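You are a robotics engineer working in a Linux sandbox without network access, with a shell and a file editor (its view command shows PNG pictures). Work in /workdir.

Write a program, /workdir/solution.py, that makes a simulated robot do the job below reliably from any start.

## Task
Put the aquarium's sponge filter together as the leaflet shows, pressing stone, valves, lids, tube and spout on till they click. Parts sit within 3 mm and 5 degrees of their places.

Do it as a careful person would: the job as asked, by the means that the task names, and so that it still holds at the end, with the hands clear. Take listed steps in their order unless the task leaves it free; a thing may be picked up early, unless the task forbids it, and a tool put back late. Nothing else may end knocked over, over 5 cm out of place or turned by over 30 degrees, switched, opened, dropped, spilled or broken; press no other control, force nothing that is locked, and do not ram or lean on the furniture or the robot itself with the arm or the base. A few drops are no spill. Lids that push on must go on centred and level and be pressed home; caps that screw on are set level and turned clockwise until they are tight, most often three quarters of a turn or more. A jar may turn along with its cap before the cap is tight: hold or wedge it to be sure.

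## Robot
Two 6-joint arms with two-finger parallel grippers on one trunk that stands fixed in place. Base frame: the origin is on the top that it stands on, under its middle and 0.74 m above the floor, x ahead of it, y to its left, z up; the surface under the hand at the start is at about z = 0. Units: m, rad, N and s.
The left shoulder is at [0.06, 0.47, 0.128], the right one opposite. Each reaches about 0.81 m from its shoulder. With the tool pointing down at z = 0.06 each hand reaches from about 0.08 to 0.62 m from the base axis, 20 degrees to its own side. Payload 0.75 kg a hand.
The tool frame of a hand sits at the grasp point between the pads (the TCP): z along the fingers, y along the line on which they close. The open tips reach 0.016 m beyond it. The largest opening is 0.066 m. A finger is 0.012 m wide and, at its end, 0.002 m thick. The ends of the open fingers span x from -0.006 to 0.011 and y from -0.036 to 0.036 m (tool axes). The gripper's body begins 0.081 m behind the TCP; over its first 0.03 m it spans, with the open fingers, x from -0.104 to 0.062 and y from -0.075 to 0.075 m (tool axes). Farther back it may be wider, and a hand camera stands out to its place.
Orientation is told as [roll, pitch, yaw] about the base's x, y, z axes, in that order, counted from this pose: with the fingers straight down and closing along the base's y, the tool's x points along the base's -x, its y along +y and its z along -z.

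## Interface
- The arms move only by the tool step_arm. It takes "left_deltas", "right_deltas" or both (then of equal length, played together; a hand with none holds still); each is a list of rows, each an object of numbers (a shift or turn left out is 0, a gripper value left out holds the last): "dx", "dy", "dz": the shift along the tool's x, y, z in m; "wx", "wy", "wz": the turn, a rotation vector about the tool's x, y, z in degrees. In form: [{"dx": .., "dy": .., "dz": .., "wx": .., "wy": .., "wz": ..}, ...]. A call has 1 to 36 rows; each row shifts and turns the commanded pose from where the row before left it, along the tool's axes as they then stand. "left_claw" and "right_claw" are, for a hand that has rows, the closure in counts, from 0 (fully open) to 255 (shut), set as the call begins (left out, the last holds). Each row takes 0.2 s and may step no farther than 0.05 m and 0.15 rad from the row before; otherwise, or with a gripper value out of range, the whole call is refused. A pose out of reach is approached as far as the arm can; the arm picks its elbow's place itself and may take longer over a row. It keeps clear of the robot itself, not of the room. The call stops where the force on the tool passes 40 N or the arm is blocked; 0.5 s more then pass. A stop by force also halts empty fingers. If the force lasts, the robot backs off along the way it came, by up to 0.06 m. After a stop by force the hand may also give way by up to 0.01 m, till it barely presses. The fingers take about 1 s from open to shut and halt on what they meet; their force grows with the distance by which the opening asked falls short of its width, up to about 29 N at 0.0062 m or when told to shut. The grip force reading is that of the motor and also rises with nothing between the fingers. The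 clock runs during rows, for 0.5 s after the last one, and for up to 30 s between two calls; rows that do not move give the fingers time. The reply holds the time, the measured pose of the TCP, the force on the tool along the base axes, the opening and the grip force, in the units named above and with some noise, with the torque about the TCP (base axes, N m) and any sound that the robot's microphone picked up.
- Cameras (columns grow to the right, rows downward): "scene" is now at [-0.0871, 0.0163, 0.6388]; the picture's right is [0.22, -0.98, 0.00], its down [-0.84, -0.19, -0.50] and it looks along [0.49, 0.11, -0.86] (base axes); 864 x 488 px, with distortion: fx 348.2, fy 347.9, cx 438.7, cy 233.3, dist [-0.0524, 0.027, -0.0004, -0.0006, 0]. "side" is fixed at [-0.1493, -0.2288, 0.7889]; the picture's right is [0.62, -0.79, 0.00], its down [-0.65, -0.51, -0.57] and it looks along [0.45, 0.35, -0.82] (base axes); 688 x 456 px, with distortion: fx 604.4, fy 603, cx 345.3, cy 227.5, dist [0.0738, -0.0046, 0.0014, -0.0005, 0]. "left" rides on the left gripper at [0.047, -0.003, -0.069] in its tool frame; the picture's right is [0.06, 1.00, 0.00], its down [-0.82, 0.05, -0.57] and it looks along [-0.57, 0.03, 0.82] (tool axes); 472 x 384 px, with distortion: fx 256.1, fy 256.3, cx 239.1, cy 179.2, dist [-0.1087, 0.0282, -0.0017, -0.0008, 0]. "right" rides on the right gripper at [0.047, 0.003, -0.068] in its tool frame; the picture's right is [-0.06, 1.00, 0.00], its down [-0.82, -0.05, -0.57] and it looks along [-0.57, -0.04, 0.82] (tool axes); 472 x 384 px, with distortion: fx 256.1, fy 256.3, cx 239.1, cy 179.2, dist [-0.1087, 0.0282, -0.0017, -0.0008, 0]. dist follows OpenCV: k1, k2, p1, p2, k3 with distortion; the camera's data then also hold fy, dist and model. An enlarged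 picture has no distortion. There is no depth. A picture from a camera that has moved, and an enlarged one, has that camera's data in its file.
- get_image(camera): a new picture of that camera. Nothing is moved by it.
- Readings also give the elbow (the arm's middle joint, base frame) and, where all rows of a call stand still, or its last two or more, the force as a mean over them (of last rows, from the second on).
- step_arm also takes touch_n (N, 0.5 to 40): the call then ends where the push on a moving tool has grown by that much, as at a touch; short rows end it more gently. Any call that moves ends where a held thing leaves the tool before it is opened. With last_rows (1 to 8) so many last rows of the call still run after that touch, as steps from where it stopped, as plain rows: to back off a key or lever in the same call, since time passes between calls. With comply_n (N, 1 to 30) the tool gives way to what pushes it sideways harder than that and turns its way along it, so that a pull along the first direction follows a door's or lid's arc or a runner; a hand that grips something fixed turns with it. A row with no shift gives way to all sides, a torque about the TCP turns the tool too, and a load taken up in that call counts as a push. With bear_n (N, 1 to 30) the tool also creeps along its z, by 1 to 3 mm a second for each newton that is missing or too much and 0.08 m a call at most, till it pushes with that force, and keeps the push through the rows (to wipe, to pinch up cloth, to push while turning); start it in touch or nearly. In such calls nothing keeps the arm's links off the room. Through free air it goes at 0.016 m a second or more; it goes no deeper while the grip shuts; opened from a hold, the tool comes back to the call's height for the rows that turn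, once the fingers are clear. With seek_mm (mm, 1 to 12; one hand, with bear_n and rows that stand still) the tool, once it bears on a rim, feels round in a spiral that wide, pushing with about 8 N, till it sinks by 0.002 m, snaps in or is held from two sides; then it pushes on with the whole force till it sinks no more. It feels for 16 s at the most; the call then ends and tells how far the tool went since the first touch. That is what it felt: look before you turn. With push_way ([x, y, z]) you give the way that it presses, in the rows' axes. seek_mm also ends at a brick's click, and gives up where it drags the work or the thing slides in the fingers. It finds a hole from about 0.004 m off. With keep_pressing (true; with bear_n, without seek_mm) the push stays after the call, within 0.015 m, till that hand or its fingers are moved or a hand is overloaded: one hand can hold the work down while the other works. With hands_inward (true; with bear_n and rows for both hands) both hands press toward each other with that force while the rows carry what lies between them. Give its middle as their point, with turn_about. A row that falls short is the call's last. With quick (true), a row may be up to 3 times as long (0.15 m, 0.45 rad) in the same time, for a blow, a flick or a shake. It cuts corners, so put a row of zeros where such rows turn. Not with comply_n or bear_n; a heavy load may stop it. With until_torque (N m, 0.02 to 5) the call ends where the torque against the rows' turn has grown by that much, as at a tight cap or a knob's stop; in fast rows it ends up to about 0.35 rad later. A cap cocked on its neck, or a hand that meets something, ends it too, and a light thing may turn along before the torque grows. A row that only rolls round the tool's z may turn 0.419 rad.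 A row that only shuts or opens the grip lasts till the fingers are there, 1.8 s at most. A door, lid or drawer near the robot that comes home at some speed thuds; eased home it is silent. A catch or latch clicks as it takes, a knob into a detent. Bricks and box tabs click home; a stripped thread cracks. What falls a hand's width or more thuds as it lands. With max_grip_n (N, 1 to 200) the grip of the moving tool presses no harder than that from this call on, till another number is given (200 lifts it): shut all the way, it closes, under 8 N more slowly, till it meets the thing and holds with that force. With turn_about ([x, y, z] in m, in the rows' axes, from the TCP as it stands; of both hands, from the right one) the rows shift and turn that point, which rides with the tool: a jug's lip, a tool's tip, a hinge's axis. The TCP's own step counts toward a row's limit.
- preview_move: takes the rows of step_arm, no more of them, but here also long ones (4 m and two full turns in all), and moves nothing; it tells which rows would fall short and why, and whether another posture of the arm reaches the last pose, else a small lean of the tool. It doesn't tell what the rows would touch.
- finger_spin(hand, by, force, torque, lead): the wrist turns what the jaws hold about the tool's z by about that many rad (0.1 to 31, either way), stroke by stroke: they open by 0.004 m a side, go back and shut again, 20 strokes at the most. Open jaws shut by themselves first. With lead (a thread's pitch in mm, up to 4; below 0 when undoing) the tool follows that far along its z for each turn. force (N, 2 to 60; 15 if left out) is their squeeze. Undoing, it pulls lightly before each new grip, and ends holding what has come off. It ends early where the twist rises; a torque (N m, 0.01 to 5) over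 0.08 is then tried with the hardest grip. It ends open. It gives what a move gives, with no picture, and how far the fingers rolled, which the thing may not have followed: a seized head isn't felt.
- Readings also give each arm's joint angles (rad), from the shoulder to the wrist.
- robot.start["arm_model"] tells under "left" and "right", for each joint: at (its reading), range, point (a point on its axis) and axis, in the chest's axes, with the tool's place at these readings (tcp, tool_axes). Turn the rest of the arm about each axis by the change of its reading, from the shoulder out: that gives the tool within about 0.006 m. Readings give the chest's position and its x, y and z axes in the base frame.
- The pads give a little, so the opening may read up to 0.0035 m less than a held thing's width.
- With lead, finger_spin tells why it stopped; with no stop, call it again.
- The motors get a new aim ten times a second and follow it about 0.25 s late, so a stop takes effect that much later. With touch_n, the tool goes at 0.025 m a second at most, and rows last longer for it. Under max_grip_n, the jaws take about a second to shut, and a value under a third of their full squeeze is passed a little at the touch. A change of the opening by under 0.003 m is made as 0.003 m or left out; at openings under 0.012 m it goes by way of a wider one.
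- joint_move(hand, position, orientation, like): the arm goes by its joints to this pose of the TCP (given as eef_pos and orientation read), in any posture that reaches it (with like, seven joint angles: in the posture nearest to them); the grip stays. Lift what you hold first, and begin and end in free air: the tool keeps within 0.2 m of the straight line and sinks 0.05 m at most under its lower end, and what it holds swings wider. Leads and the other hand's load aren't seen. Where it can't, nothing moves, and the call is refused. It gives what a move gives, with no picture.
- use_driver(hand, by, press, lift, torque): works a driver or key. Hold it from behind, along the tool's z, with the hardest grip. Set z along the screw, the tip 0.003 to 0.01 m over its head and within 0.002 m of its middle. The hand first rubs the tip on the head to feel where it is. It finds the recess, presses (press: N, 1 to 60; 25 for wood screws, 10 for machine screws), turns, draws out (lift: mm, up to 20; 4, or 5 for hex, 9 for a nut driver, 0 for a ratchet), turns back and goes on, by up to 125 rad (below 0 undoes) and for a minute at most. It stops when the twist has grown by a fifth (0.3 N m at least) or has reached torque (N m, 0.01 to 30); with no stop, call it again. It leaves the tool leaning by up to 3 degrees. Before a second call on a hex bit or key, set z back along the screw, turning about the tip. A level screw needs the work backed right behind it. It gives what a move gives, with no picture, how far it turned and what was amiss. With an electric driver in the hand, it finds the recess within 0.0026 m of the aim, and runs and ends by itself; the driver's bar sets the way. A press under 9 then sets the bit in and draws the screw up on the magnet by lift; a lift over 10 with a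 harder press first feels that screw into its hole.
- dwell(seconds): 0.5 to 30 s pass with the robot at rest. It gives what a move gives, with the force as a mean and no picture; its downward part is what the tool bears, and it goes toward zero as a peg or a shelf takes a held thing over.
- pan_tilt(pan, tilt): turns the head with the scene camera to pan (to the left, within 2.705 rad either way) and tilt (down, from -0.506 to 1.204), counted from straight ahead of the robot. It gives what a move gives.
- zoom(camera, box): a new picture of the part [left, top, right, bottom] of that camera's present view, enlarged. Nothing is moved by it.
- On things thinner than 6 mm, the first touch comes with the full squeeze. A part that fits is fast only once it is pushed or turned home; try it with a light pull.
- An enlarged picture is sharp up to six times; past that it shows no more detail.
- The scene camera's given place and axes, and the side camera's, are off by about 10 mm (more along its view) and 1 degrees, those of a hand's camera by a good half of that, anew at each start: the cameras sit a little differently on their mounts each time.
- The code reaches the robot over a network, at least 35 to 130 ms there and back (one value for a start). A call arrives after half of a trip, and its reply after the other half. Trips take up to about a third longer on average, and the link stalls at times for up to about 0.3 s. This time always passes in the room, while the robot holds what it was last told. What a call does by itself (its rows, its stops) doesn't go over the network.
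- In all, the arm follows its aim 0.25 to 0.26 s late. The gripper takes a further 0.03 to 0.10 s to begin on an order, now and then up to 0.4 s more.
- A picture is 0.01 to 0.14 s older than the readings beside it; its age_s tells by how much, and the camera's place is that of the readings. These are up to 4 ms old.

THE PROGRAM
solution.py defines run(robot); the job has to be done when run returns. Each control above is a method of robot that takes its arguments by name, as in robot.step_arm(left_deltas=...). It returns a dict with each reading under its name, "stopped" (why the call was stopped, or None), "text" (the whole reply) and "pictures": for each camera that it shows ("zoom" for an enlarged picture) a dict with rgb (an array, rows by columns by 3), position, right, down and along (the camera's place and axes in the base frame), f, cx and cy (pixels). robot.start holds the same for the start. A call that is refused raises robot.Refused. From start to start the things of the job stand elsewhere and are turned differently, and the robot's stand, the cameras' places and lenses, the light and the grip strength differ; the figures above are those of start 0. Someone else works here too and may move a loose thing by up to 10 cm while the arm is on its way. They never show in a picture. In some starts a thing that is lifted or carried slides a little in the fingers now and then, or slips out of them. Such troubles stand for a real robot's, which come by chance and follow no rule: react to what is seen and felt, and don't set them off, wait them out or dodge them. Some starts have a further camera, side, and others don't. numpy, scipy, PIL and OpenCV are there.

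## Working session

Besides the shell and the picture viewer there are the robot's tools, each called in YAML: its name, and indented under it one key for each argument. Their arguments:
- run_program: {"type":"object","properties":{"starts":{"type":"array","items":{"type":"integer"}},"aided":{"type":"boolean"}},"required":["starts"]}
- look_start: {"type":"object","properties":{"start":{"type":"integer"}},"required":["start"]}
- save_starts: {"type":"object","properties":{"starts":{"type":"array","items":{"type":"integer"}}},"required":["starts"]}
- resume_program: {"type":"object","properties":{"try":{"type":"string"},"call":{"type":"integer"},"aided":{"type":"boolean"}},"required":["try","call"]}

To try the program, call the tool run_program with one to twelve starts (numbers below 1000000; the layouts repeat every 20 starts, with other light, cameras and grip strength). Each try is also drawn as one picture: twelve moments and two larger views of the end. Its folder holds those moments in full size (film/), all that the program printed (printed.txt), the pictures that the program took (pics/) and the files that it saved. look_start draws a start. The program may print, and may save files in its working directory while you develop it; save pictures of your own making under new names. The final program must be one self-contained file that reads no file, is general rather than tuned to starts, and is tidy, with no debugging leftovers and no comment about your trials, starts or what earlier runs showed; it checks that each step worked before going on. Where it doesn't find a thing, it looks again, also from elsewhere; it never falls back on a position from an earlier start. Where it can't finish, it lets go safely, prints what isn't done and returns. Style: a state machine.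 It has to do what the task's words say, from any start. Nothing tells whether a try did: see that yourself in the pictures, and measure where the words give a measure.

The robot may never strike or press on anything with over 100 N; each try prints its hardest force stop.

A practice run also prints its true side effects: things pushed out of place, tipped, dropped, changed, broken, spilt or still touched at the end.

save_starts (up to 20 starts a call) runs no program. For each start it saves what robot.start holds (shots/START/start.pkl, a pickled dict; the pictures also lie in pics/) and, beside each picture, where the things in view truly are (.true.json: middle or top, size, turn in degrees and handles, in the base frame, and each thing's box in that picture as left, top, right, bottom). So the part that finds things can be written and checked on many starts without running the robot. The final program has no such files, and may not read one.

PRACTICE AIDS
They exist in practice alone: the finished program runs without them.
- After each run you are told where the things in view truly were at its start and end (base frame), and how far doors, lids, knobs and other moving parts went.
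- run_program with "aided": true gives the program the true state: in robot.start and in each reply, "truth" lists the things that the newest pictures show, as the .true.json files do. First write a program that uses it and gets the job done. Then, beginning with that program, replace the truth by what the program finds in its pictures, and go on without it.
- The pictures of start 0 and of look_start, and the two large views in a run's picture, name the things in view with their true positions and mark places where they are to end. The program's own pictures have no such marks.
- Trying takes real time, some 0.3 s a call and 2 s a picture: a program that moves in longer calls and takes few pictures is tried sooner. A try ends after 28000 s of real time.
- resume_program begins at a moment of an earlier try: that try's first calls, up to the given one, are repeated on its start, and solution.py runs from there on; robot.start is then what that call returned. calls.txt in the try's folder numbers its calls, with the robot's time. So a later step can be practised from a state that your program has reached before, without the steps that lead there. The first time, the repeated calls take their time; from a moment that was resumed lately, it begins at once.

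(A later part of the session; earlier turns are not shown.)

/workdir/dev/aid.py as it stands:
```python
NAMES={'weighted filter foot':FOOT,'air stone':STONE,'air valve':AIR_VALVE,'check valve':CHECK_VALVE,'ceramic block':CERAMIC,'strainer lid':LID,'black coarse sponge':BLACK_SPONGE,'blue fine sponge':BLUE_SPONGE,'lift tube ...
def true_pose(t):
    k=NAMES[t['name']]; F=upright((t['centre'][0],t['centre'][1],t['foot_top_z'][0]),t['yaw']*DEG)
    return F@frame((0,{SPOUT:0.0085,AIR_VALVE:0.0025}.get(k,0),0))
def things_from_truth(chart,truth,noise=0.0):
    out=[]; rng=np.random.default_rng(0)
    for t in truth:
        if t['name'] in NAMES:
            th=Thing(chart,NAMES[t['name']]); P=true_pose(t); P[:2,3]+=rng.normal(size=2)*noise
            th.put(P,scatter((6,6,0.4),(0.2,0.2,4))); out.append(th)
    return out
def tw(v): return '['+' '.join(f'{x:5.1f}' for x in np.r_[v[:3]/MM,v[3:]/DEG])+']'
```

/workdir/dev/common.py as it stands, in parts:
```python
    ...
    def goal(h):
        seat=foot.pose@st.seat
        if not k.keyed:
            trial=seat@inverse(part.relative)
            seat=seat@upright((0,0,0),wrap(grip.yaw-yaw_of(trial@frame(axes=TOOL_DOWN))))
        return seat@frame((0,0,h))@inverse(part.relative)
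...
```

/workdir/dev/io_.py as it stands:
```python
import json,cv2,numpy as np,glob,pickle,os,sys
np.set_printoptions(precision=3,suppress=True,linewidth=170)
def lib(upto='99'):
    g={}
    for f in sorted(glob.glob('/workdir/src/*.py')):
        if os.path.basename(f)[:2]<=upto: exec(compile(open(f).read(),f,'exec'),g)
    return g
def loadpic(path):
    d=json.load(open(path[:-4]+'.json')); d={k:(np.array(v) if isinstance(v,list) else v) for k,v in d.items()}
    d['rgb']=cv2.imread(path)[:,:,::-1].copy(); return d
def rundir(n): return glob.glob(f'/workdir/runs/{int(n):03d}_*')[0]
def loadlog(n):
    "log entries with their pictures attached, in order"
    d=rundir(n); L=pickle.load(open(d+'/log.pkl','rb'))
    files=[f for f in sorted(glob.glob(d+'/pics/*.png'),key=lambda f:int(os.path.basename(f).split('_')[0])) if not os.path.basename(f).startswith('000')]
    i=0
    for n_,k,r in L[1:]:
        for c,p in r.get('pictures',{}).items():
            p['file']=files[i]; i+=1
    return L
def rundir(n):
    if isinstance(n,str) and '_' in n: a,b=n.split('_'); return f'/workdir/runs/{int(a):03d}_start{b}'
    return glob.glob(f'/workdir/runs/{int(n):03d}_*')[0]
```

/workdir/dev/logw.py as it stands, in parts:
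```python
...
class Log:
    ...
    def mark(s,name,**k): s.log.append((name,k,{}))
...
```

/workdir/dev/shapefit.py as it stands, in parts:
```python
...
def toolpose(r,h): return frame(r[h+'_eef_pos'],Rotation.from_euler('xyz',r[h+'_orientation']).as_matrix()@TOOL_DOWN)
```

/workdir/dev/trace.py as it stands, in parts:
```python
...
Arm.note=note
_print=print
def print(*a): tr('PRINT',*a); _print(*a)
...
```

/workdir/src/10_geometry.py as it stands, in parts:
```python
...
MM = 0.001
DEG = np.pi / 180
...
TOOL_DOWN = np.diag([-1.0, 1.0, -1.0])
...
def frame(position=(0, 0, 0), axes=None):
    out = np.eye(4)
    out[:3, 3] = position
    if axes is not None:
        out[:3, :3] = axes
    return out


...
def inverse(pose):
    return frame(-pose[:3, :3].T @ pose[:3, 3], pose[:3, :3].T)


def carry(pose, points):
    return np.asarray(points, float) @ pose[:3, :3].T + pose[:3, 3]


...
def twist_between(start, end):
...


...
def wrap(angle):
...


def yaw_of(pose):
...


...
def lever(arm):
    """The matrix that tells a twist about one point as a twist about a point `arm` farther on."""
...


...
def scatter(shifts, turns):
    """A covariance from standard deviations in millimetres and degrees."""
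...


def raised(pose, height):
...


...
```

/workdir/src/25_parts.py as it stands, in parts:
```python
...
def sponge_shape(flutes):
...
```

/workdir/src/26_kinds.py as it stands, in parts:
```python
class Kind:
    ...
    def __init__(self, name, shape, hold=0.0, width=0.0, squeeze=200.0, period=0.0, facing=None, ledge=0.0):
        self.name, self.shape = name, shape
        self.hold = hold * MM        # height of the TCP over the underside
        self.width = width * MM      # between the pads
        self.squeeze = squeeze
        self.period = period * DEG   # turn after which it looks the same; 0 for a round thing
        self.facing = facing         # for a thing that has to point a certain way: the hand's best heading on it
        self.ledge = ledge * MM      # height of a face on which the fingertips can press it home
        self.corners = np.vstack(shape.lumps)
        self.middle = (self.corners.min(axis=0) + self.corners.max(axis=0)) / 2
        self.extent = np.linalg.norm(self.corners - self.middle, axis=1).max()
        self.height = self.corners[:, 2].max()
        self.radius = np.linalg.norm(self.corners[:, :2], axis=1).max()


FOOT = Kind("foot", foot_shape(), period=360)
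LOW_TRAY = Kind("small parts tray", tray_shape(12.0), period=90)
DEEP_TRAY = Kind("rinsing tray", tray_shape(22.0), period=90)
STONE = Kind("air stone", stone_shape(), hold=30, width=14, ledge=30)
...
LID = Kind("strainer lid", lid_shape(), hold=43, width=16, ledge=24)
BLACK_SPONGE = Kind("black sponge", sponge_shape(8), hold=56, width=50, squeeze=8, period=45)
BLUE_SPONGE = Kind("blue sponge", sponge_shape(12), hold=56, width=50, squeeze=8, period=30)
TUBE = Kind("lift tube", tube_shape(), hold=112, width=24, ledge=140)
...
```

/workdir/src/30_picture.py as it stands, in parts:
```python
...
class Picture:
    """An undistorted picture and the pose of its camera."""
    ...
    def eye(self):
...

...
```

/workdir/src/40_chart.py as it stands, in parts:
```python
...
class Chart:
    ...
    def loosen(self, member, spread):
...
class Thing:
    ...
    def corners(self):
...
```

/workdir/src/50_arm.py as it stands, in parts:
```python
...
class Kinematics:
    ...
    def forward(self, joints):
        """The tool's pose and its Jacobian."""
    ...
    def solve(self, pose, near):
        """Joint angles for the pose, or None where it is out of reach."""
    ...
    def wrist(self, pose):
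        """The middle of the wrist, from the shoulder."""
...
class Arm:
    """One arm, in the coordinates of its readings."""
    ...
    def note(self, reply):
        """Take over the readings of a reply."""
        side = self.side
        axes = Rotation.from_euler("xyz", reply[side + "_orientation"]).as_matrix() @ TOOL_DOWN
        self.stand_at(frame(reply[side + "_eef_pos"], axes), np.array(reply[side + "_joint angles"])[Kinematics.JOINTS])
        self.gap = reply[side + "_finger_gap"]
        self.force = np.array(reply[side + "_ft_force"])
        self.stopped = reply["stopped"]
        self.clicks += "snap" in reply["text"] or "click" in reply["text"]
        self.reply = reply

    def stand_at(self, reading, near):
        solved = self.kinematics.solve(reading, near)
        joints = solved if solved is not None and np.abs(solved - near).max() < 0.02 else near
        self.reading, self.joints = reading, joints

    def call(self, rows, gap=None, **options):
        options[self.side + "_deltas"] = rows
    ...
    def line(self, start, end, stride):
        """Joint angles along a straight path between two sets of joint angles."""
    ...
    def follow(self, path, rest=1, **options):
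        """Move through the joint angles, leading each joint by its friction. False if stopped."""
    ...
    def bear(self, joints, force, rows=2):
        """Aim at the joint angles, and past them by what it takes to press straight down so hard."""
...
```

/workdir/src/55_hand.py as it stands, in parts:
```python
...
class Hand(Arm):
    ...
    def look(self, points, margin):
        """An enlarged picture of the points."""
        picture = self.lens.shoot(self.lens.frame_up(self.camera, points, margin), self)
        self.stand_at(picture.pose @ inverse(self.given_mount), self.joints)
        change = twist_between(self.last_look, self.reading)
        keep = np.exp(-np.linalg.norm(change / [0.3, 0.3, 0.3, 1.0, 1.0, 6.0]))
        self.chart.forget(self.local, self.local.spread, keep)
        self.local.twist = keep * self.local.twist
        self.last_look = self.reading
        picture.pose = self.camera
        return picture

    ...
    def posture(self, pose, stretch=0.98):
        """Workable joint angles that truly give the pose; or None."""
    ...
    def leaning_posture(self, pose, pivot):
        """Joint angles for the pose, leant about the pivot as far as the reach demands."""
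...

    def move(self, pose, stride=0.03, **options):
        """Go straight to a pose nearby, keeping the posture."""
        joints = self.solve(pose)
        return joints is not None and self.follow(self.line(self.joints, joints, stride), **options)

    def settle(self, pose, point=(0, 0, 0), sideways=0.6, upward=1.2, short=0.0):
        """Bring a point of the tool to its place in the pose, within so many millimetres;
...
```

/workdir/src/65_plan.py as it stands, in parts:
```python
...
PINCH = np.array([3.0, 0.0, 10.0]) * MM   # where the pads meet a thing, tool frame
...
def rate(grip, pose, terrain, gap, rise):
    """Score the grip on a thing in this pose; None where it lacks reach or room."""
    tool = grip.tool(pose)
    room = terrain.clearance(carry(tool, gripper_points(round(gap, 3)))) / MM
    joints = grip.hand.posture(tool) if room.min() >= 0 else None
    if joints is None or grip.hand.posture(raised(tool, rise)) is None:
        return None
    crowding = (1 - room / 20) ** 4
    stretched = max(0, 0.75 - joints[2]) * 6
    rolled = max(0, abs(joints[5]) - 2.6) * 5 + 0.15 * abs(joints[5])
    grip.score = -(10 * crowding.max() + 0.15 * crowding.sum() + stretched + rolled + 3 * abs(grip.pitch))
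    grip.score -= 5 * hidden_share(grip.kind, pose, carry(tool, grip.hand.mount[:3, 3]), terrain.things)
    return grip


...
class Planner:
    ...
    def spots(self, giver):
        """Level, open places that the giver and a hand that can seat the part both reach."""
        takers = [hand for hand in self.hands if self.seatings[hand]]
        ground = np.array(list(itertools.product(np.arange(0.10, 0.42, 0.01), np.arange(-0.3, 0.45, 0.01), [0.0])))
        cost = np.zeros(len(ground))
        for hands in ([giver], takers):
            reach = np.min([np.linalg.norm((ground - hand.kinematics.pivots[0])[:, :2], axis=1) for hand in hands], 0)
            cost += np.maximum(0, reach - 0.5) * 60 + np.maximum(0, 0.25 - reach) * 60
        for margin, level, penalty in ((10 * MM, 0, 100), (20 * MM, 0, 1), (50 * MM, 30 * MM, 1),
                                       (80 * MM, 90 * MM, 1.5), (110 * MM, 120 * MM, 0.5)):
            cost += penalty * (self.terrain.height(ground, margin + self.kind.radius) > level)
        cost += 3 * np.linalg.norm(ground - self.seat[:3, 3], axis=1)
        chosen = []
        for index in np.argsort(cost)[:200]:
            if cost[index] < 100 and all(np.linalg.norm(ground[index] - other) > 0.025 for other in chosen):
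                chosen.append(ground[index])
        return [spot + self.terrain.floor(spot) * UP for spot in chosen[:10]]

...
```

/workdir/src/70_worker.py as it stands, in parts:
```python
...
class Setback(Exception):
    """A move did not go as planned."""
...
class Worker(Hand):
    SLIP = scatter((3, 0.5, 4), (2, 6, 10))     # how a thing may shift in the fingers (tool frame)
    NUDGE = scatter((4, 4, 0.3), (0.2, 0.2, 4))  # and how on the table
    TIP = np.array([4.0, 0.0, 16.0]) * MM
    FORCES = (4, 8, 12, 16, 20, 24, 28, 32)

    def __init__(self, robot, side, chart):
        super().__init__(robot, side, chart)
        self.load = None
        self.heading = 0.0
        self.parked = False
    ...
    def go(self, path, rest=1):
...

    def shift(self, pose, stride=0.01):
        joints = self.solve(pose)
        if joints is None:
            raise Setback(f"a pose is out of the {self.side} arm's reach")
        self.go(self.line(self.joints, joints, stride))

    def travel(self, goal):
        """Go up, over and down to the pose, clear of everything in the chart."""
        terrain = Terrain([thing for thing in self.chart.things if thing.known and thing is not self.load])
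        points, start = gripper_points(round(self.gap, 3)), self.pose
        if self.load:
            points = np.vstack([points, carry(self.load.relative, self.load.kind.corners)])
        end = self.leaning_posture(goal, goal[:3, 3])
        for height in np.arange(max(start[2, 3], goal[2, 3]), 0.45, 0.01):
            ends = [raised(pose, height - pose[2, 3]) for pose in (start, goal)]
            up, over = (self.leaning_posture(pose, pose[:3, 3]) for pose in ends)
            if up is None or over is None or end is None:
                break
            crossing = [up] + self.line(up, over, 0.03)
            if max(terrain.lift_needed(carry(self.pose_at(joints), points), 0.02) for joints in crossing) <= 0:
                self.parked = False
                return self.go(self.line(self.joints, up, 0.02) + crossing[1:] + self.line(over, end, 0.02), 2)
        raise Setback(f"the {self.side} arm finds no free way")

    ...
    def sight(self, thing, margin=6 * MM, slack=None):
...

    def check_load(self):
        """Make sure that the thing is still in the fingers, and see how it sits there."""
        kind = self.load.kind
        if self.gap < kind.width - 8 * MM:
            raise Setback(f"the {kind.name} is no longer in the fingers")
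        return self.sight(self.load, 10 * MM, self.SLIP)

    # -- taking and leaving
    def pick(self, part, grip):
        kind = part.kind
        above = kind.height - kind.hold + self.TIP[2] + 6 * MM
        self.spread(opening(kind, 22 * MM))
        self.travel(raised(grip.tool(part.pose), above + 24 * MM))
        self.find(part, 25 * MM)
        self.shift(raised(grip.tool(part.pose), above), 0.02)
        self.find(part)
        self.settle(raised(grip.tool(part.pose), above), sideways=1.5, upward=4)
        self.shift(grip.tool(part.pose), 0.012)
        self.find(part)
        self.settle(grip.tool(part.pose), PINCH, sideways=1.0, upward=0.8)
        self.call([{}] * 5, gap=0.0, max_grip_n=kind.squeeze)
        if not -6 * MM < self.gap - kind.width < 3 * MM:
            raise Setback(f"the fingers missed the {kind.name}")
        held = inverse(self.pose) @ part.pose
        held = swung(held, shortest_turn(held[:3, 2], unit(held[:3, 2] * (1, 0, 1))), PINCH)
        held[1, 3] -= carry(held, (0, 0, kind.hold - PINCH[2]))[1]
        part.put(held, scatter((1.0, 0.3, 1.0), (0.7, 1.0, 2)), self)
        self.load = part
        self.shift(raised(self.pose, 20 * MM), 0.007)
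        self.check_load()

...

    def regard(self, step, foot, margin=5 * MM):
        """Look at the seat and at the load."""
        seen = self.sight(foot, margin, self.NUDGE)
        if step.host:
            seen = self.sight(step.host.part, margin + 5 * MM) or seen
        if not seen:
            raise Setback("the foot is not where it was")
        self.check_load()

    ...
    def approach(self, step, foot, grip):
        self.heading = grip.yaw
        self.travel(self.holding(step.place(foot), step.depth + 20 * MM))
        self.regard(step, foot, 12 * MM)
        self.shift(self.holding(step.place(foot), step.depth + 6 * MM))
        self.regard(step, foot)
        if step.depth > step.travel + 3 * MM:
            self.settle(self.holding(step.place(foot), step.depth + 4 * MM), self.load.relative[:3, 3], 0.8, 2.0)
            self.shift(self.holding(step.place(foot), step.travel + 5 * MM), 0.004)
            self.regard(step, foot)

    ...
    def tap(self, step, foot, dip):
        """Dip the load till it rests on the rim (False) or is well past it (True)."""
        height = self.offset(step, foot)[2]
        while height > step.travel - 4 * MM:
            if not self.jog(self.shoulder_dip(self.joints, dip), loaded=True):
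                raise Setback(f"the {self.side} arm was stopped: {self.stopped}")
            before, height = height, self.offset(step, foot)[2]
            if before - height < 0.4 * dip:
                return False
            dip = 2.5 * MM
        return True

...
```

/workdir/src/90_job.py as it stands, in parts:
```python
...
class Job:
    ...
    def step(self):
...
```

```bash
cd /workdir/dev; cat > an4.py <<'E'
from shapefit import *
globals().update(lib('59'))
def campose(p): return Picture(dict(p,rgb=np.zeros((4,4,3),np.uint8))).pose
for run in sys.argv[1:]:
  L=loadlog(run)
  for side in ('left','right'):
    K=Kinematics(L[0][2],side)
    rows=[(toolpose(L[0][2],side),campose(L[0][2]['pictures'][side]),np.array(L[0][2][side+'_joint angles'])[K.JOINTS])]; P=None
    for n,k,r in L[1:]:
        if n=='step_arm': P=toolpose(r,side); q=np.array(r[side+'_joint angles'])[K.JOINTS]
        if n=='zoom' and k['camera']==side and P is not None: rows.append((P,campose(r['pictures']['zoom']),q)); P=None
    if len(rows)<8: continue
    M=np.array([inverse(p)@c for p,c,q in rows])
    print(run,side,len(rows),'mount pos',M[:,:3,3].mean(0)/MM,'sd',M[:,:3,3].std(0)/MM,'start',M[0,:3,3]/MM)
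    rv=np.array([twist_between(M[0],m)[3:] for m in M])/DEG; print('  rot sd',rv.std(0))
    A=np.vstack([np.c_[np.eye(3),p[:3,:3]] for p,c,q in rows]); y=np.concatenate([c[:3,3]-p[:3,3] for p,c,q in rows])
    x=np.linalg.lstsq(A,y,rcond=None)[0]; print('  base+tool',x/MM,'res',(y-A@x).reshape(-1,3).std(0)/MM)
    # against the joints' forward kinematics
    E=np.array([twist_between(K.forward(q)[0],p) for p,c,q in rows]); print('  tcp-fk',E.mean(0)[:3]/MM,E.std(0)[:3]/MM,E.std(0)[3:]/DEG)
    if len(sys.argv)==2:
        for (p,c,q),m in list(zip(rows,M))[::4]: print('   ',np.round(p[:3,3]/MM),round(yaw_of(p@frame(axes=TOOL_DOWN))/DEG),np.round(p[:3,:3]@(m[:3,3]-M[0,:3,3])/MM,2))
E
python3 an4.py 12_0; python3 an4.py 5_3 5_8 6_3 10_0
```

```text
12_0 left 62 mount pos [ 46.611  -3.118 -67.36 ] sd [0.391 0.276 0.168] start [ 46.616  -3.574 -67.425]
  rot sd [0.041 0.041 0.034]
  base+tool [  0.191  -0.588  -1.038  47.008  -2.896 -68.395] res [0.142 0.174 0.158]
  tcp-fk [ 0.03  -0.003 -0.117] [0.256 0.266 0.291] [0.065 0.048 0.064]
    [338.  98. 213.] 0 [0. 0. 0.]
    [246. 418.  54.] -48 [ 0.42 -0.27  0.  ]
    [226.  90.  62.] -64 [ 0.4   0.16 -0.17]
    [245. 354.  29.] -6 [-0.01 -0.13 -0.09]
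    [218.  64.  52.] 75 [-0.75 -0.97 -0.19]
    [247. 290.  27.] -95 [ 0.72 -0.21  0.05]
    [219.  59.  73.] -63 [0.55 0.15 0.28]
    [379. 167.  41.] -49 [0.32 0.09 0.11]
    [171. 100.  69.] -49 [0.23 0.3  0.08]
    [298. -27.  49.] -110 [ 0.92 -0.14 -0.37]
    [376.  81.  55.] -63 [ 0.45 -0.34 -0.29]
    [280.  84.  86.] -34 [0.02 0.27 0.15]
    [317. 415.  49.] -20 [-0.18  0.14  0.02]
    [172. 101.  82.] -79 [ 0.39 -0.24 -0.06]
    [172.  98.  77.] -80 [0.76 0.06 0.01]
    [171.  98.  71.] -79 [ 0.76  0.06 -0.16]
5_3 left 32 mount pos [ 47.122  -3.36  -67.154] sd [0.459 0.366 0.155] start [ 47.407  -3.142 -67.215]
  rot sd [0.042 0.042 0.038]
  base+tool [ -0.581  -0.54   -1.476  46.921  -2.771 -68.61 ] res [0.14  0.147 0.164]
  tcp-fk [0.19  0.046 0.233] [0.286 0.229 0.282] [0.068 0.043 0.057]
5_3 right 8 mount pos [ 47.252   3.018 -69.717] sd [0.51  0.395 0.202] start [ 47.726   2.399 -69.476]
  rot sd [0.021 0.031 0.022]
  base+tool [  1.018  -2.215   9.098  48.639   4.955 -60.625] res [0.071 0.155 0.205]
  tcp-fk [ 0.115  0.181 -0.018] [0.339 0.273 0.177] [0.048 0.036 0.063]
5_8 left 32 mount pos [ 46.754  -3.036 -67.561] sd [0.337 0.309 0.181] start [ 46.925  -2.939 -67.705]
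  rot sd [0.039 0.045 0.032]
  base+tool [  0.224  -0.479  -0.656  47.048  -2.876 -68.241] res [0.182 0.206 0.178]
  tcp-fk [-0.1    0.053  0.108] [0.231 0.251 0.21 ] [0.061 0.05  0.061]
5_8 right 8 mount pos [ 47.184   2.546 -69.306] sd [0.169 0.202 0.139] start [ 47.417   2.403 -69.17 ]
  rot sd [0.027 0.04  0.045]
  base+tool [  0.324  -0.826   2.975  47.602   3.241 -66.317] res [0.119 0.096 0.139]
  tcp-fk [-0.039  0.097  0.187] [0.195 0.18  0.287] [0.044 0.035 0.064]
10_0 left 78 mount pos [ 46.566  -3.041 -67.363] sd [0.432 0.284 0.191] start [ 46.616  -3.574 -67.425]
  rot sd [0.039 0.036 0.03 ]
  base+tool [  0.163  -0.669  -0.808  47.066  -2.833 -68.149] res [0.147 0.168 0.192]
  tcp-fk [-0.095 -0.025 -0.052] [0.218 0.273 0.327] [0.067 0.049 0.059]
```

```bash
cd /workdir; python3 - <<'E'
def sub(p,a,b):
    s=open(p).read(); assert s.count(a)==1,(p,a,s.count(a)); open(p,'w').write(s.replace(a,b))
sub('src/55_hand.py',"        self.stand_at(picture.pose @ inverse(self.given_mount), self.joints)\n","")
sub('src/50_arm.py','''        self.stand_at(frame(reply[side + "_eef_pos"], axes), np.array(reply[side + "_joint angles"])[Kinematics.JOINTS])
''','''        self.reading = frame(reply[side + "_eef_pos"], axes)
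        coarse = np.array(reply[side + "_joint angles"])[Kinematics.JOINTS]
        fine = self.kinematics.solve(self.reading, coarse)
        self.joints = fine if fine is not None and np.abs(fine - coarse).max() < 0.02 else coarse
''')
sub('src/50_arm.py','''    def stand_at(self, reading, near):
        solved = self.kinematics.solve(reading, near)
        joints = solved if solved is not None and np.abs(solved - near).max() < 0.02 else near
        self.reading, self.joints = reading, joints

''','')
W='src/70_worker.py'
sub(W,"    SLIP = scatter((3, 0.5, 4), (2, 6, 10))     # how a thing may shift in the fingers (tool frame)\n","    SLIP = scatter((2, 0.3, 4), (1, 6, 6))       # how a thing may shift between the pads\n")
sub(W,'''        return self.sight(self.load, 10 * MM, self.SLIP)
''','''        to_origin = lever(self.load.relative[:3, 3] - PINCH)
        slip = to_origin @ self.SLIP @ to_origin.T
        self.chart.loosen(self.load, slip * jolt ** 2)
        return self.sight(self.load, 10 * MM, slip)
''')
sub(W,"def check_load(self):","def check_load(self, jolt=0.02):")
sub(W,"def regard(self, step, foot, margin=5 * MM):","def regard(self, step, foot, margin=5 * MM, jolt=0.02):")
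sub(W,'''            raise Setback("the foot is not where it was")
        self.check_load()''','''            raise Setback("the foot is not where it was")
        self.check_load(jolt)''')
sub(W,'''            self.regard(step, foot)
            spot = self.offset''','''            self.regard(step, foot, jolt=0.12)
            spot = self.offset''')
sub(W,'''            if before - height < 0.4 * dip:
                return False
''','''            if before - height < 0.4 * dip:
                return height < step.travel - 3.5 * MM
''')
sub(W,'''        for height in np.arange(max(start[2, 3], goal[2, 3]), 0.45, 0.01):
''','''        heights = np.arange(max(start[2, 3], goal[2, 3]), 0.42, 0.01)
        for margin, height in itertools.product((20 * MM, 10 * MM, 4 * MM), heights):
''')
sub(W,'''            if up is None or over is None or end is None:
                break
''','''            if up is None or over is None or end is None:
                continue
''')
sub(W,"points), 0.02) for joints","points), margin) for joints")
sub('src/65_plan.py','''        cost += 3 * np.linalg.norm(ground - self.seat[:3, 3], axis=1)
''','''        cost += 3 * np.linalg.norm(ground - self.seat[:3, 3], axis=1)
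        cost += 60 * np.maximum(0, 0.19 - np.linalg.norm(ground, axis=1))
''')
sub('dev/trace.py','''_print=print''','''_drive=Arm.drive
def drive(self,aims,rest=1,loaded=False,**o):
    q0,l0=self.joints.copy(),self.lead.copy(); r=_drive(self,aims,rest,loaded,**o)
    ROBOT.mark('drive',side=self.side,q0=q0,lead0=l0,aim=np.array(aims[-1]),n=len(aims),q1=self.joints.copy(),loaded=loaded,by=sys._getframe(1).f_code.co_name); return r
Arm.drive=drive
def cal(h,tag,part):
    pics=[h.look(JOB.foot.corners,5*MM),h.look(part.corners,10*MM)]
    ROBOT.mark('cal',tag=tag,step=JOB.steps.index(JOB.step),foot=JOB.foot.pose,part=part.pose,camera=h.camera,mount=h.mount,gap=h.gap,side=h.side,truth=ROBOT.truth,seated=[(i,s.part.pose) for i,s in enumerate(JOB.steps) if s.done])
_let_go=Worker.let_go
def let_go(self,carrier=None):
    part=self.load
    if carrier and CAL: self.bear(self.joints,0,rows=3); cal(self,'held',part)
    _let_go(self,carrier)
    if carrier and CAL: cal(self,'free',part)
Worker.let_go=let_go
CAL=True
_print=print''')
E
python3 dev/build.py 99 dev/logw.py dev/aid.py dev/trace.py
```

```text
(no output)
```

run_program:
  starts: [0,41]
  aided: true

```text
start 0: the program ran to its end; ended at 502 s after 430 calls; force stops 0; side effects: none; picture: runs/013_start0/film.png
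truly, at the start (base frame, m): weighted filter foot middle [0.22, 0.1, 0.019], turned -10.0 degrees; ceramic block middle [0.374, 0.174, 0.018], turned 22.0 degrees; black coarse sponge middle [0.362, 0.347, 0.037], turned -90.0 degrees; ceramic block middle [0.306, -0.028, 0.022], turned -86.0 degrees; blue fine sponge middle [0.366, -0.075, 0.037], turned -86.0 degrees; strainer lid middle [0.312, 0.413, 0.052], turned -90.0 degrees; strainer lid middle [0.32, -0.144, 0.052], turned -86.0 degrees; air stone middle [0.24, 0.417, 0.019], turned -90.0 degrees; lift tube middle [0.242, -0.05, 0.074], turned -86.0 degrees; outlet spout middle [0.239, -0.131, 0.028], turned -86.0 degrees; air valve middle [0.237, 0.355, 0.021], turned -90.0 degrees; check valve middle [0.24, 0.293, 0.023], turned -90.0 degrees; rinsing tray middle [0.305, -0.086, 0.011], turned -86.0 degrees; filter leaflet middle [0.635, 0.16, 0.133], turned -93.0 degrees; small parts tray middle [0.3, 0.355, 0.006], turned -90.0 degrees
truly, at the end (base frame, m): weighted filter foot middle [0.22, 0.102, 0.019], turned -10.0 degrees; ceramic block middle [0.167, 0.112, 0.03], turned 6.0 degrees; black coarse sponge middle [0.36, 0.348, 0.037], turned -90.0 degrees; ceramic block middle [0.274, 0.093, 0.03], turned -25.0 degrees; blue fine sponge middle [0.366, -0.075, 0.037], turned -86.0 degrees; strainer lid middle [0.167, 0.112, 0.078], turned -150.0 degrees; strainer lid middle [0.131, -0.095, 0.048], turned -57.0 degrees; air stone middle [0.22, 0.102, 0.041], turned -106.0 degrees; lift tube middle [0.242, -0.05, 0.074], turned -86.0 degrees; outlet spout middle [0.239, -0.131, 0.028], turned -86.0 degrees; air valve middle [0.213, 0.067, 0.041], turned -10.0 degrees; check valve middle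 [0.214, 0.07, 0.069], turned -75.0 degrees; green soccer jersey middle [0.153, 0.826, 0.032], its own corners (two of the hem, then the upper outer ends) [[0.161, 0.808, 0.021], [0.167, 0.829, 0.001], [0.093, 0.845, 0.001], [0.257, 0.85, 0.007]], the middle of its top edge [0.156, 0.888, 0.001], 19% lying open; small parts tray middle [0.298, 0.356, 0.006], turned -90.0 degrees
Setback: a pose is out of the left arm's reach
Not done: strainer lid
Not done: black sponge
Not done: blue sponge
Not done: lift tube
Not done: spout

start 41: the program ran to its end; ended at 486 s after 404 calls; force stops 0; side effects: sf black is still touched; picture: runs/013_start41/film.png
truly, at the start (base frame, m): weighted filter foot middle [0.25, 0.181, 0.019], turned -133.0 degrees; ceramic block middle [0.399, 0.185, 0.018], turned -134.0 degrees; black coarse sponge middle [0.305, 0.384, 0.037], turned -117.0 degrees; ceramic block middle [0.305, 0.008, 0.022], turned -91.0 degrees; blue fine sponge middle [0.362, -0.043, 0.037], turned -91.0 degrees; strainer lid middle [0.312, 0.463, 0.052], turned -90.0 degrees; strainer lid middle [0.311, -0.108, 0.052], turned -91.0 degrees; air stone middle [0.24, 0.467, 0.019], turned -90.0 degrees; lift tube middle [0.24, -0.009, 0.074], turned -91.0 degrees; outlet spout middle [0.231, -0.089, 0.028], turned -91.0 degrees; air valve middle [0.237, 0.405, 0.021], turned -90.0 degrees; check valve middle [0.24, 0.343, 0.023], turned -90.0 degrees; rinsing tray middle [0.3, -0.05, 0.011], turned -91.0 degrees; filter leaflet middle [0.634, 0.214, 0.133], turned -94.0 degrees; small parts tray middle [0.3, 0.405, 0.006], turned -90.0 degrees
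truly, at the end (base frame, m): weighted filter foot middle [0.25, 0.181, 0.019], turned -133.0 degrees; ceramic block middle [0.287, 0.22, 0.03], turned -119.0 degrees; black coarse sponge middle [0.254, 0.661, 0.259], turned -66.0 degrees; ceramic block middle [0.214, 0.142, 0.03], turned -75.0 degrees; blue fine sponge middle [0.362, -0.043, 0.037], turned -91.0 degrees; strainer lid middle [0.287, 0.221, 0.078], turned -180.0 degrees; strainer lid middle [0.213, 0.142, 0.078], turned -30.0 degrees; air stone middle [0.25, 0.181, 0.041], turned -150.0 degrees; lift tube middle [0.24, -0.009, 0.074], turned -91.0 degrees; outlet spout middle [0.231, -0.089, 0.028], turned -91.0 degrees; air valve middle [0.224, 0.206, 0.041], turned -133.0 degrees; check valve middle [0.226, 0.204, 0.069], turned -29.0 degrees; green soccer jersey middle [0.153, 0.876, 0.032], its own corners (two of the hem, then the upper outer ends) [[0.161, 0.858, 0.021], [0.167, 0.879, 0.001], [0.093, 0.895, 0.001], [0.257, 0.9, 0.007]], the middle of its top edge [0.156, 0.938, 0.001], 19% lying open; small parts tray middle [0.298, 0.406, 0.006], turned -90.0 degrees
Setback: the fingers missed the black sponge
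Not done: black sponge
Not done: blue sponge
Not done: lift tube
Not done: spout
```

```bash
cd /workdir; tail -22 runs/013_start0/trace.txt | cut -c1-170; echo; tail -22 runs/013_start41/trace.txt | cut -c1-170; grep -c "tap -> False" runs/013_*/trace.txt; grep "^==" runs/013_start41/trace.txt | tr '\n' ';'
```

```text
   bear(0.5) -> True (1) tip [129.78 -99.55  26.98] F [-0.3  3.4  7.3] gap 14.4  
   bear(0.5) -> True (1) tip [129.78 -99.55  26.98] F [ 0.8  2.7 12.2] gap 14.4  
   bear(0.5) -> True (1) tip [129.77 -99.52  26.97] F [-0.2  2.4 12.6] gap 14.4  
   bear(0) -> True (1) tip [129.66 -99.34  27.05] F [0.  2.9 0.9] gap 14.4  
   spread -> None (1) tip [129.84 -98.69  27.04] F [-1.   2.9  0.3] gap 26.3  
     obs88 strainer lid   n=212 sup=0.78 sur= 1.4 d=[ -0.1  -0.4   2.1   0.3   0.1   0.1] ok=True
== choose strainer lid t=473 call=422
   plan left take -90/0 (-0.0) leave -60 (-0.1) spot None
== fetch strainer lid t=473 call=422
   travel -> None (2) tip [ 325.92 -522.71  257.61] F [-6.8  2.4 -5.7] gap 26.3  
   spread -> None (1) tip [262.01 660.14 260.21] F [1.6 0.9 1.1] gap 37.7  
   travel -> None (2) tip [ 128.75 -100.89  117.2 ] F [-1.2 21.6 -5.1] gap 37.7  
     obs89 strainer lid   n=218 sup=0.79 sur= 2.8 d=[  1.0  -4.4   1.8  -0.0   0.0   0.1] ok=True
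PRINT Setback: a pose is out of the left arm's reach
== recover strainer lid t=492 call=428
== finish strainer lid t=492 call=428
   travel -> None (2) tip [257.64 657.56 256.8 ] F [-4.7 -4.3 -5.9] gap 37.7  
PRINT Not done: strainer lid
PRINT Not done: black sponge
PRINT Not done: blue sponge
PRINT Not done: lift tube
PRINT Not done: spout

     obs91 strainer lid   n=211 sup=0.71 sur= 4.2 d=[ -0.5   0.5   3.2  -0.3   0.1   0.0] ok=True
== choose black sponge t=466 call=394
   plan left take -15/0 (-0.0) leave -45 (-0.0) spot None
== fetch black sponge t=466 call=394
   spread -> None (1) tip [212.85 143.15 134.71] F [ 1.9 -2.9 -3.2] gap 65.3  
   travel -> None (1) tip [302.2  383.96  96.23] F [3.4 0.3 4.1] gap 65.3  
     obs92 black sponge   n=181 sup=0.54 sur= 1.2 d=[ -1.5   1.1   1.3   0.3  -0.1   0.3] ok=True
     obs92 black sponge   n=181 sup=0.54 sur= 1.0 d=[ -1.5   1.1   1.3   0.3  -0.1   0.3] ok=True
     obs93 black sponge   n=181 sup=0.51 sur= 0.2 d=[ -0.1   0.2  -0.2  -0.0  -0.0   0.0] ok=True
     obs93 black sponge   n=181 sup=0.52 sur= 0.0 d=[ -0.1   0.2  -0.1  -0.0  -0.0   0.1] ok=True
   settle -> True (0) tip [301.66 384.99  74.56] F [1.3 1.1 4.9] gap 65.3  
     obs94 black sponge   n=181 sup=0.49 sur= 0.8 d=[ -0.4  -0.2  -0.4  -0.2   0.0   0.1] ok=True
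     obs94 black sponge   n=181 sup=0.49 sur= 0.5 d=[ -0.4  -0.2  -0.4  -0.2   0.0   0.6] ok=True
   settle -> True (0) tip [302.22 384.03  43.79] F [2.  0.7 4.2] gap 65.3  
PRINT Setback: the fingers missed the black sponge
== recover black sponge t=479 call=402
== finish black sponge t=479 call=402
   travel -> None (2) tip [255.71 660.12 263.62] F [-2.1  0.6 -4.5] gap 36.5  
PRINT Not done: black sponge
PRINT Not done: blue sponge
PRINT Not done: lift tube
PRINT Not done: spout
runs/013_start0/trace.txt:6
runs/013_start41/trace.txt:2
== prepare air stone t=0 call=0;== survey air stone t=0 call=2;== choose air stone t=0 call=3;== fetch air stone t=0 call=3;== thread air stone t=21 call=15;== press air stone t=39 call=31;== check air stone t=52 call=45;== choose air valve t=52 call=47;== fetch air valve t=52 call=47;== thread air valve t=68 call=60;== press air valve t=98 call=86;== check air valve t=110 call=99;== choose check valve t=110 call=101;== fetch check valve t=110 call=101;== thread check valve t=126 call=113;== press check valve t=139 call=125;== check check valve t=152 call=139;== choose ceramic block t=152 call=141;== fetch ceramic block t=152 call=141;== thread ceramic block t=165 call=151;== press ceramic block t=179 call=164;== check ceramic block t=194 call=180;== choose ceramic block t=194 call=182;== fetch ceramic block t=194 call=182;== relay ceramic block t=221 call=195;== choose ceramic block t=237 call=207;== fetch ceramic block t=237 call=207;== thread ceramic block t=251 call=218;== press ceramic block t=265 call=231;== check ceramic block t=282 call=248;== choose strainer lid t=282 call=250;== fetch strainer lid t=282 call=250;== thread strainer lid t=299 call=262;== press strainer lid t=349 call=306;== check strainer lid t=362 call=319;== choose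 strainer lid t=362 call=321;== fetch strainer lid t=362 call=321;== relay strainer lid t=389 call=335;== choose strainer lid t=408 call=347;== fetch strainer lid t=408 call=347;== thread strainer lid t=436 call=362;== press strainer lid t=451 call=377;== check strainer lid t=466 call=392;== choose black sponge t=466 call=394;== fetch black sponge t=466 call=394;== recover black sponge t=479 call=402;== finish black sponge t=479 call=402;
```

```bash
cd /workdir; cat > dev/sub.py <<'E'
def sub(p,a,b):
    p='/workdir/'+p; s=open(p).read(); assert s.count(a)==1,(p,a,s.count(a)); open(p,'w').write(s.replace(a,b))
E
cd dev; python3 - <<'E'
from sub import sub
W='src/70_worker.py'
sub(W,'''    def shift(self, pose, stride=0.01):
        joints = self.solve(pose)
        if joints is None:
''','''    def shift(self, pose, stride=0.01):
        """Go straight to a pose nearby, leaning the hand if the reach demands it."""
        joints = self.leaning_posture(pose, carry(pose, self.TIP))
        if joints is None:
''')
sub(W,'''        self.go(self.line(self.joints, joints, stride))
''','''        joints[5] = self.joints[5] + wrap(joints[5] - self.joints[5])
        self.go(self.line(self.joints, joints, stride))
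''')
sub(W,"        if self.gap < kind.width - 8 * MM:\n","        if not kind.fills(self.gap):\n")
sub(W,"        if not -6 * MM < self.gap - kind.width < 3 * MM:\n","        if not kind.fills(self.gap):\n")
sub('src/26_kinds.py','''        self.radius = np.linalg.norm(self.corners[:, :2], axis=1).max()
''','''        self.radius = np.linalg.norm(self.corners[:, :2], axis=1).max()

    def fills(self, gap):
        """Whether shut fingers that stand so far apart can be holding it."""
        return 0.55 * self.width < gap < self.width + 3 * MM
''')
sub('src/26_kinds.py','sponge_shape(8), hold=56, width=50, squeeze=8','sponge_shape(8), hold=56, width=50, squeeze=5')
sub('src/26_kinds.py','sponge_shape(12), hold=56, width=50, squeeze=8','sponge_shape(12), hold=56, width=50, squeeze=5')
sub('src/65_plan.py','''    stretched = max(0, 0.75 - joints[2]) * 6
''','''    arm = grip.hand.kinematics
    stretched = 40 * max(0, np.linalg.norm(arm.wrist(raised(tool, 0.05))) / arm.span - 0.92)
''')
sub('src/55_hand.py','''    def move(self, pose, stride=0.03, **options):
        """Go straight to a pose nearby, keeping the posture."""
        joints = self.solve(pose)
        return joints is not None and self.follow(self.line(self.joints, joints, stride), **options)

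''','')
E
cd ..; python3 dev/build.py 99 dev/logw.py dev/aid.py dev/trace.py; cat dev/plan0.py
```

```text
from io_ import *
import time
globals().update(lib('69')); exec(open('/workdir/dev/aid.py').read())
class R: pass
for s in map(int,sys.argv[1:]) if sys.argv[1:] else range(20):
    r=R(); r.start=pickle.load(open(f'/workdir/shots/{s}/start.pkl','rb'))
    d={}
    for f in glob.glob(f'/workdir/shots/{s}/pics/*.true.json'):
        for x in json.load(open(f))['things']: d[(x['name'],tuple(x['centre']))]=x
    chart=Chart(); H=[Hand(r,h,chart) for h in('left','right')]
    things=things_from_truth(chart,list(d.values())); foot=[t for t in things if t.kind is FOOT][0]
    out=[]; t0=time.time()
    for st in leaflet():
        c=[t for t in things if t.kind is st.kind and t.carrier is None]
        part=max(c,key=lambda t:t.pose[1,3]); k=st.kind
        P=Planner(H,things,part,st,foot.pose@st.seat); p=P.direct(part.pose); txt=k.name[:3]+':'
        if p is None:
            p=P.relay()
            if p is None: txt+='NONE'
            else: txt+=f'({p.spot[0,3]*1000:.0f},{p.spot[1,3]*1000:.0f},p{p.take.pitch/DEG:.0f},{-p.score:.0f})'; p=P.direct(p.spot)
        if p: txt+=p.take.hand.side[0]+f'{-p.score:.0f}'
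        if k in (CERAMIC,TUBE,SPOUT,BLUE_SPONGE) or '(' in txt or 'NONE' in txt: out.append(txt)
        part.put(st.seat,scatter(1,1),foot)
    print(s,' '.join(out),f'{time.time()-t0:.0f}s')
```

run_program:
  starts: [0,41]
  aided: true

```text
start 0: the program ran to its end; ended at 764 s after 700 calls; force stops 0; side effects: sf lid1 is still touched; picture: runs/014_start0/film.png
truly, at the start (base frame, m): weighted filter foot middle [0.22, 0.1, 0.019], turned -10.0 degrees; ceramic block middle [0.374, 0.174, 0.018], turned 22.0 degrees; black coarse sponge middle [0.362, 0.347, 0.037], turned -90.0 degrees; ceramic block middle [0.306, -0.028, 0.022], turned -86.0 degrees; blue fine sponge middle [0.366, -0.075, 0.037], turned -86.0 degrees; strainer lid middle [0.312, 0.413, 0.052], turned -90.0 degrees; strainer lid middle [0.32, -0.144, 0.052], turned -86.0 degrees; air stone middle [0.24, 0.417, 0.019], turned -90.0 degrees; lift tube middle [0.242, -0.05, 0.074], turned -86.0 degrees; outlet spout middle [0.239, -0.131, 0.028], turned -86.0 degrees; air valve middle [0.237, 0.355, 0.021], turned -90.0 degrees; check valve middle [0.24, 0.293, 0.023], turned -90.0 degrees; rinsing tray middle [0.305, -0.086, 0.011], turned -86.0 degrees; filter leaflet middle [0.635, 0.16, 0.133], turned -93.0 degrees; small parts tray middle [0.3, 0.355, 0.006], turned -90.0 degrees
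truly, at the end (base frame, m): weighted filter foot middle [0.22, 0.101, 0.019], turned -9.0 degrees; ceramic block middle [0.167, 0.11, 0.03], turned 6.0 degrees; black coarse sponge middle [0.36, 0.348, 0.037], turned -90.0 degrees; ceramic block middle [0.273, 0.091, 0.03], turned -6.0 degrees; blue fine sponge middle [0.366, -0.075, 0.037], turned -86.0 degrees; strainer lid middle [0.166, 0.11, 0.078], turned -150.0 degrees; strainer lid middle [0.264, 0.664, 0.274], turned 90.0 degrees; air stone middle [0.22, 0.101, 0.041], turned -105.0 degrees; lift tube middle [0.242, -0.05, 0.074], turned -86.0 degrees; outlet spout middle [0.239, -0.131, 0.028], turned -86.0 degrees; air valve middle [0.214, 0.065, 0.041], turned -9.0 degrees; check valve middle [0.214, 0.068, 0.069], turned -75.0 degrees; green soccer jersey middle [0.153, 0.826, 0.032], its own corners (two of the hem, then the upper outer ends) [[0.161, 0.808, 0.021], [0.167, 0.829, 0.001], [0.093, 0.845, 0.001], [0.257, 0.85, 0.007]], the middle of its top edge [0.156, 0.888, 0.001], 19% lying open; small parts tray middle [0.298, 0.356, 0.006], turned -90.0 degrees
Setback: the strainer lid does not go onto its seat
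Not done: strainer lid
Not done: black sponge
Not done: blue sponge
Not done: lift tube
Not done: spout

start 41: the program ran to its end; ended at 558 s after 464 calls; force stops 0; side effects: none; picture: runs/014_start41/film.png
truly, at the start (base frame, m): weighted filter foot middle [0.25, 0.181, 0.019], turned -133.0 degrees; ceramic block middle [0.399, 0.185, 0.018], turned -134.0 degrees; black coarse sponge middle [0.305, 0.384, 0.037], turned -117.0 degrees; ceramic block middle [0.305, 0.008, 0.022], turned -91.0 degrees; blue fine sponge middle [0.362, -0.043, 0.037], turned -91.0 degrees; strainer lid middle [0.312, 0.463, 0.052], turned -90.0 degrees; strainer lid middle [0.311, -0.108, 0.052], turned -91.0 degrees; air stone middle [0.24, 0.467, 0.019], turned -90.0 degrees; lift tube middle [0.24, -0.009, 0.074], turned -91.0 degrees; outlet spout middle [0.231, -0.089, 0.028], turned -91.0 degrees; air valve middle [0.237, 0.405, 0.021], turned -90.0 degrees; check valve middle [0.24, 0.343, 0.023], turned -90.0 degrees; rinsing tray middle [0.3, -0.05, 0.011], turned -91.0 degrees; filter leaflet middle [0.634, 0.214, 0.133], turned -94.0 degrees; small parts tray middle [0.3, 0.405, 0.006], turned -90.0 degrees
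truly, at the end (base frame, m): weighted filter foot middle [0.25, 0.181, 0.019], turned -133.0 degrees; ceramic block middle [0.288, 0.221, 0.03], turned -103.0 degrees; black coarse sponge middle [0.286, 0.221, 0.086], turned -147.0 degrees; ceramic block middle [0.214, 0.142, 0.03], turned -74.0 degrees; blue fine sponge middle [0.362, -0.043, 0.037], turned -91.0 degrees; strainer lid middle [0.287, 0.221, 0.078], turned -178.0 degrees; strainer lid middle [0.213, 0.142, 0.078], turned -31.0 degrees; air stone middle [0.25, 0.181, 0.041], turned -150.0 degrees; lift tube middle [0.24, -0.009, 0.074], turned -91.0 degrees; outlet spout middle [0.231, -0.089, 0.028], turned -91.0 degrees; air valve middle [0.224, 0.206, 0.041], turned -133.0 degrees; check valve middle [0.226, 0.204, 0.069], turned -15.0 degrees; green soccer jersey middle [0.153, 0.876, 0.032], its own corners (two of the hem, then the upper outer ends) [[0.161, 0.858, 0.021], [0.167, 0.879, 0.001], [0.093, 0.895, 0.001], [0.257, 0.9, 0.007]], the middle of its top edge [0.156, 0.938, 0.001], 19% lying open; small parts tray middle [0.299, 0.405, 0.006], turned -90.0 degrees
Setback: the blue sponge is not where it was
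Not done: blue sponge
Not done: lift tube
Not done: spout
```

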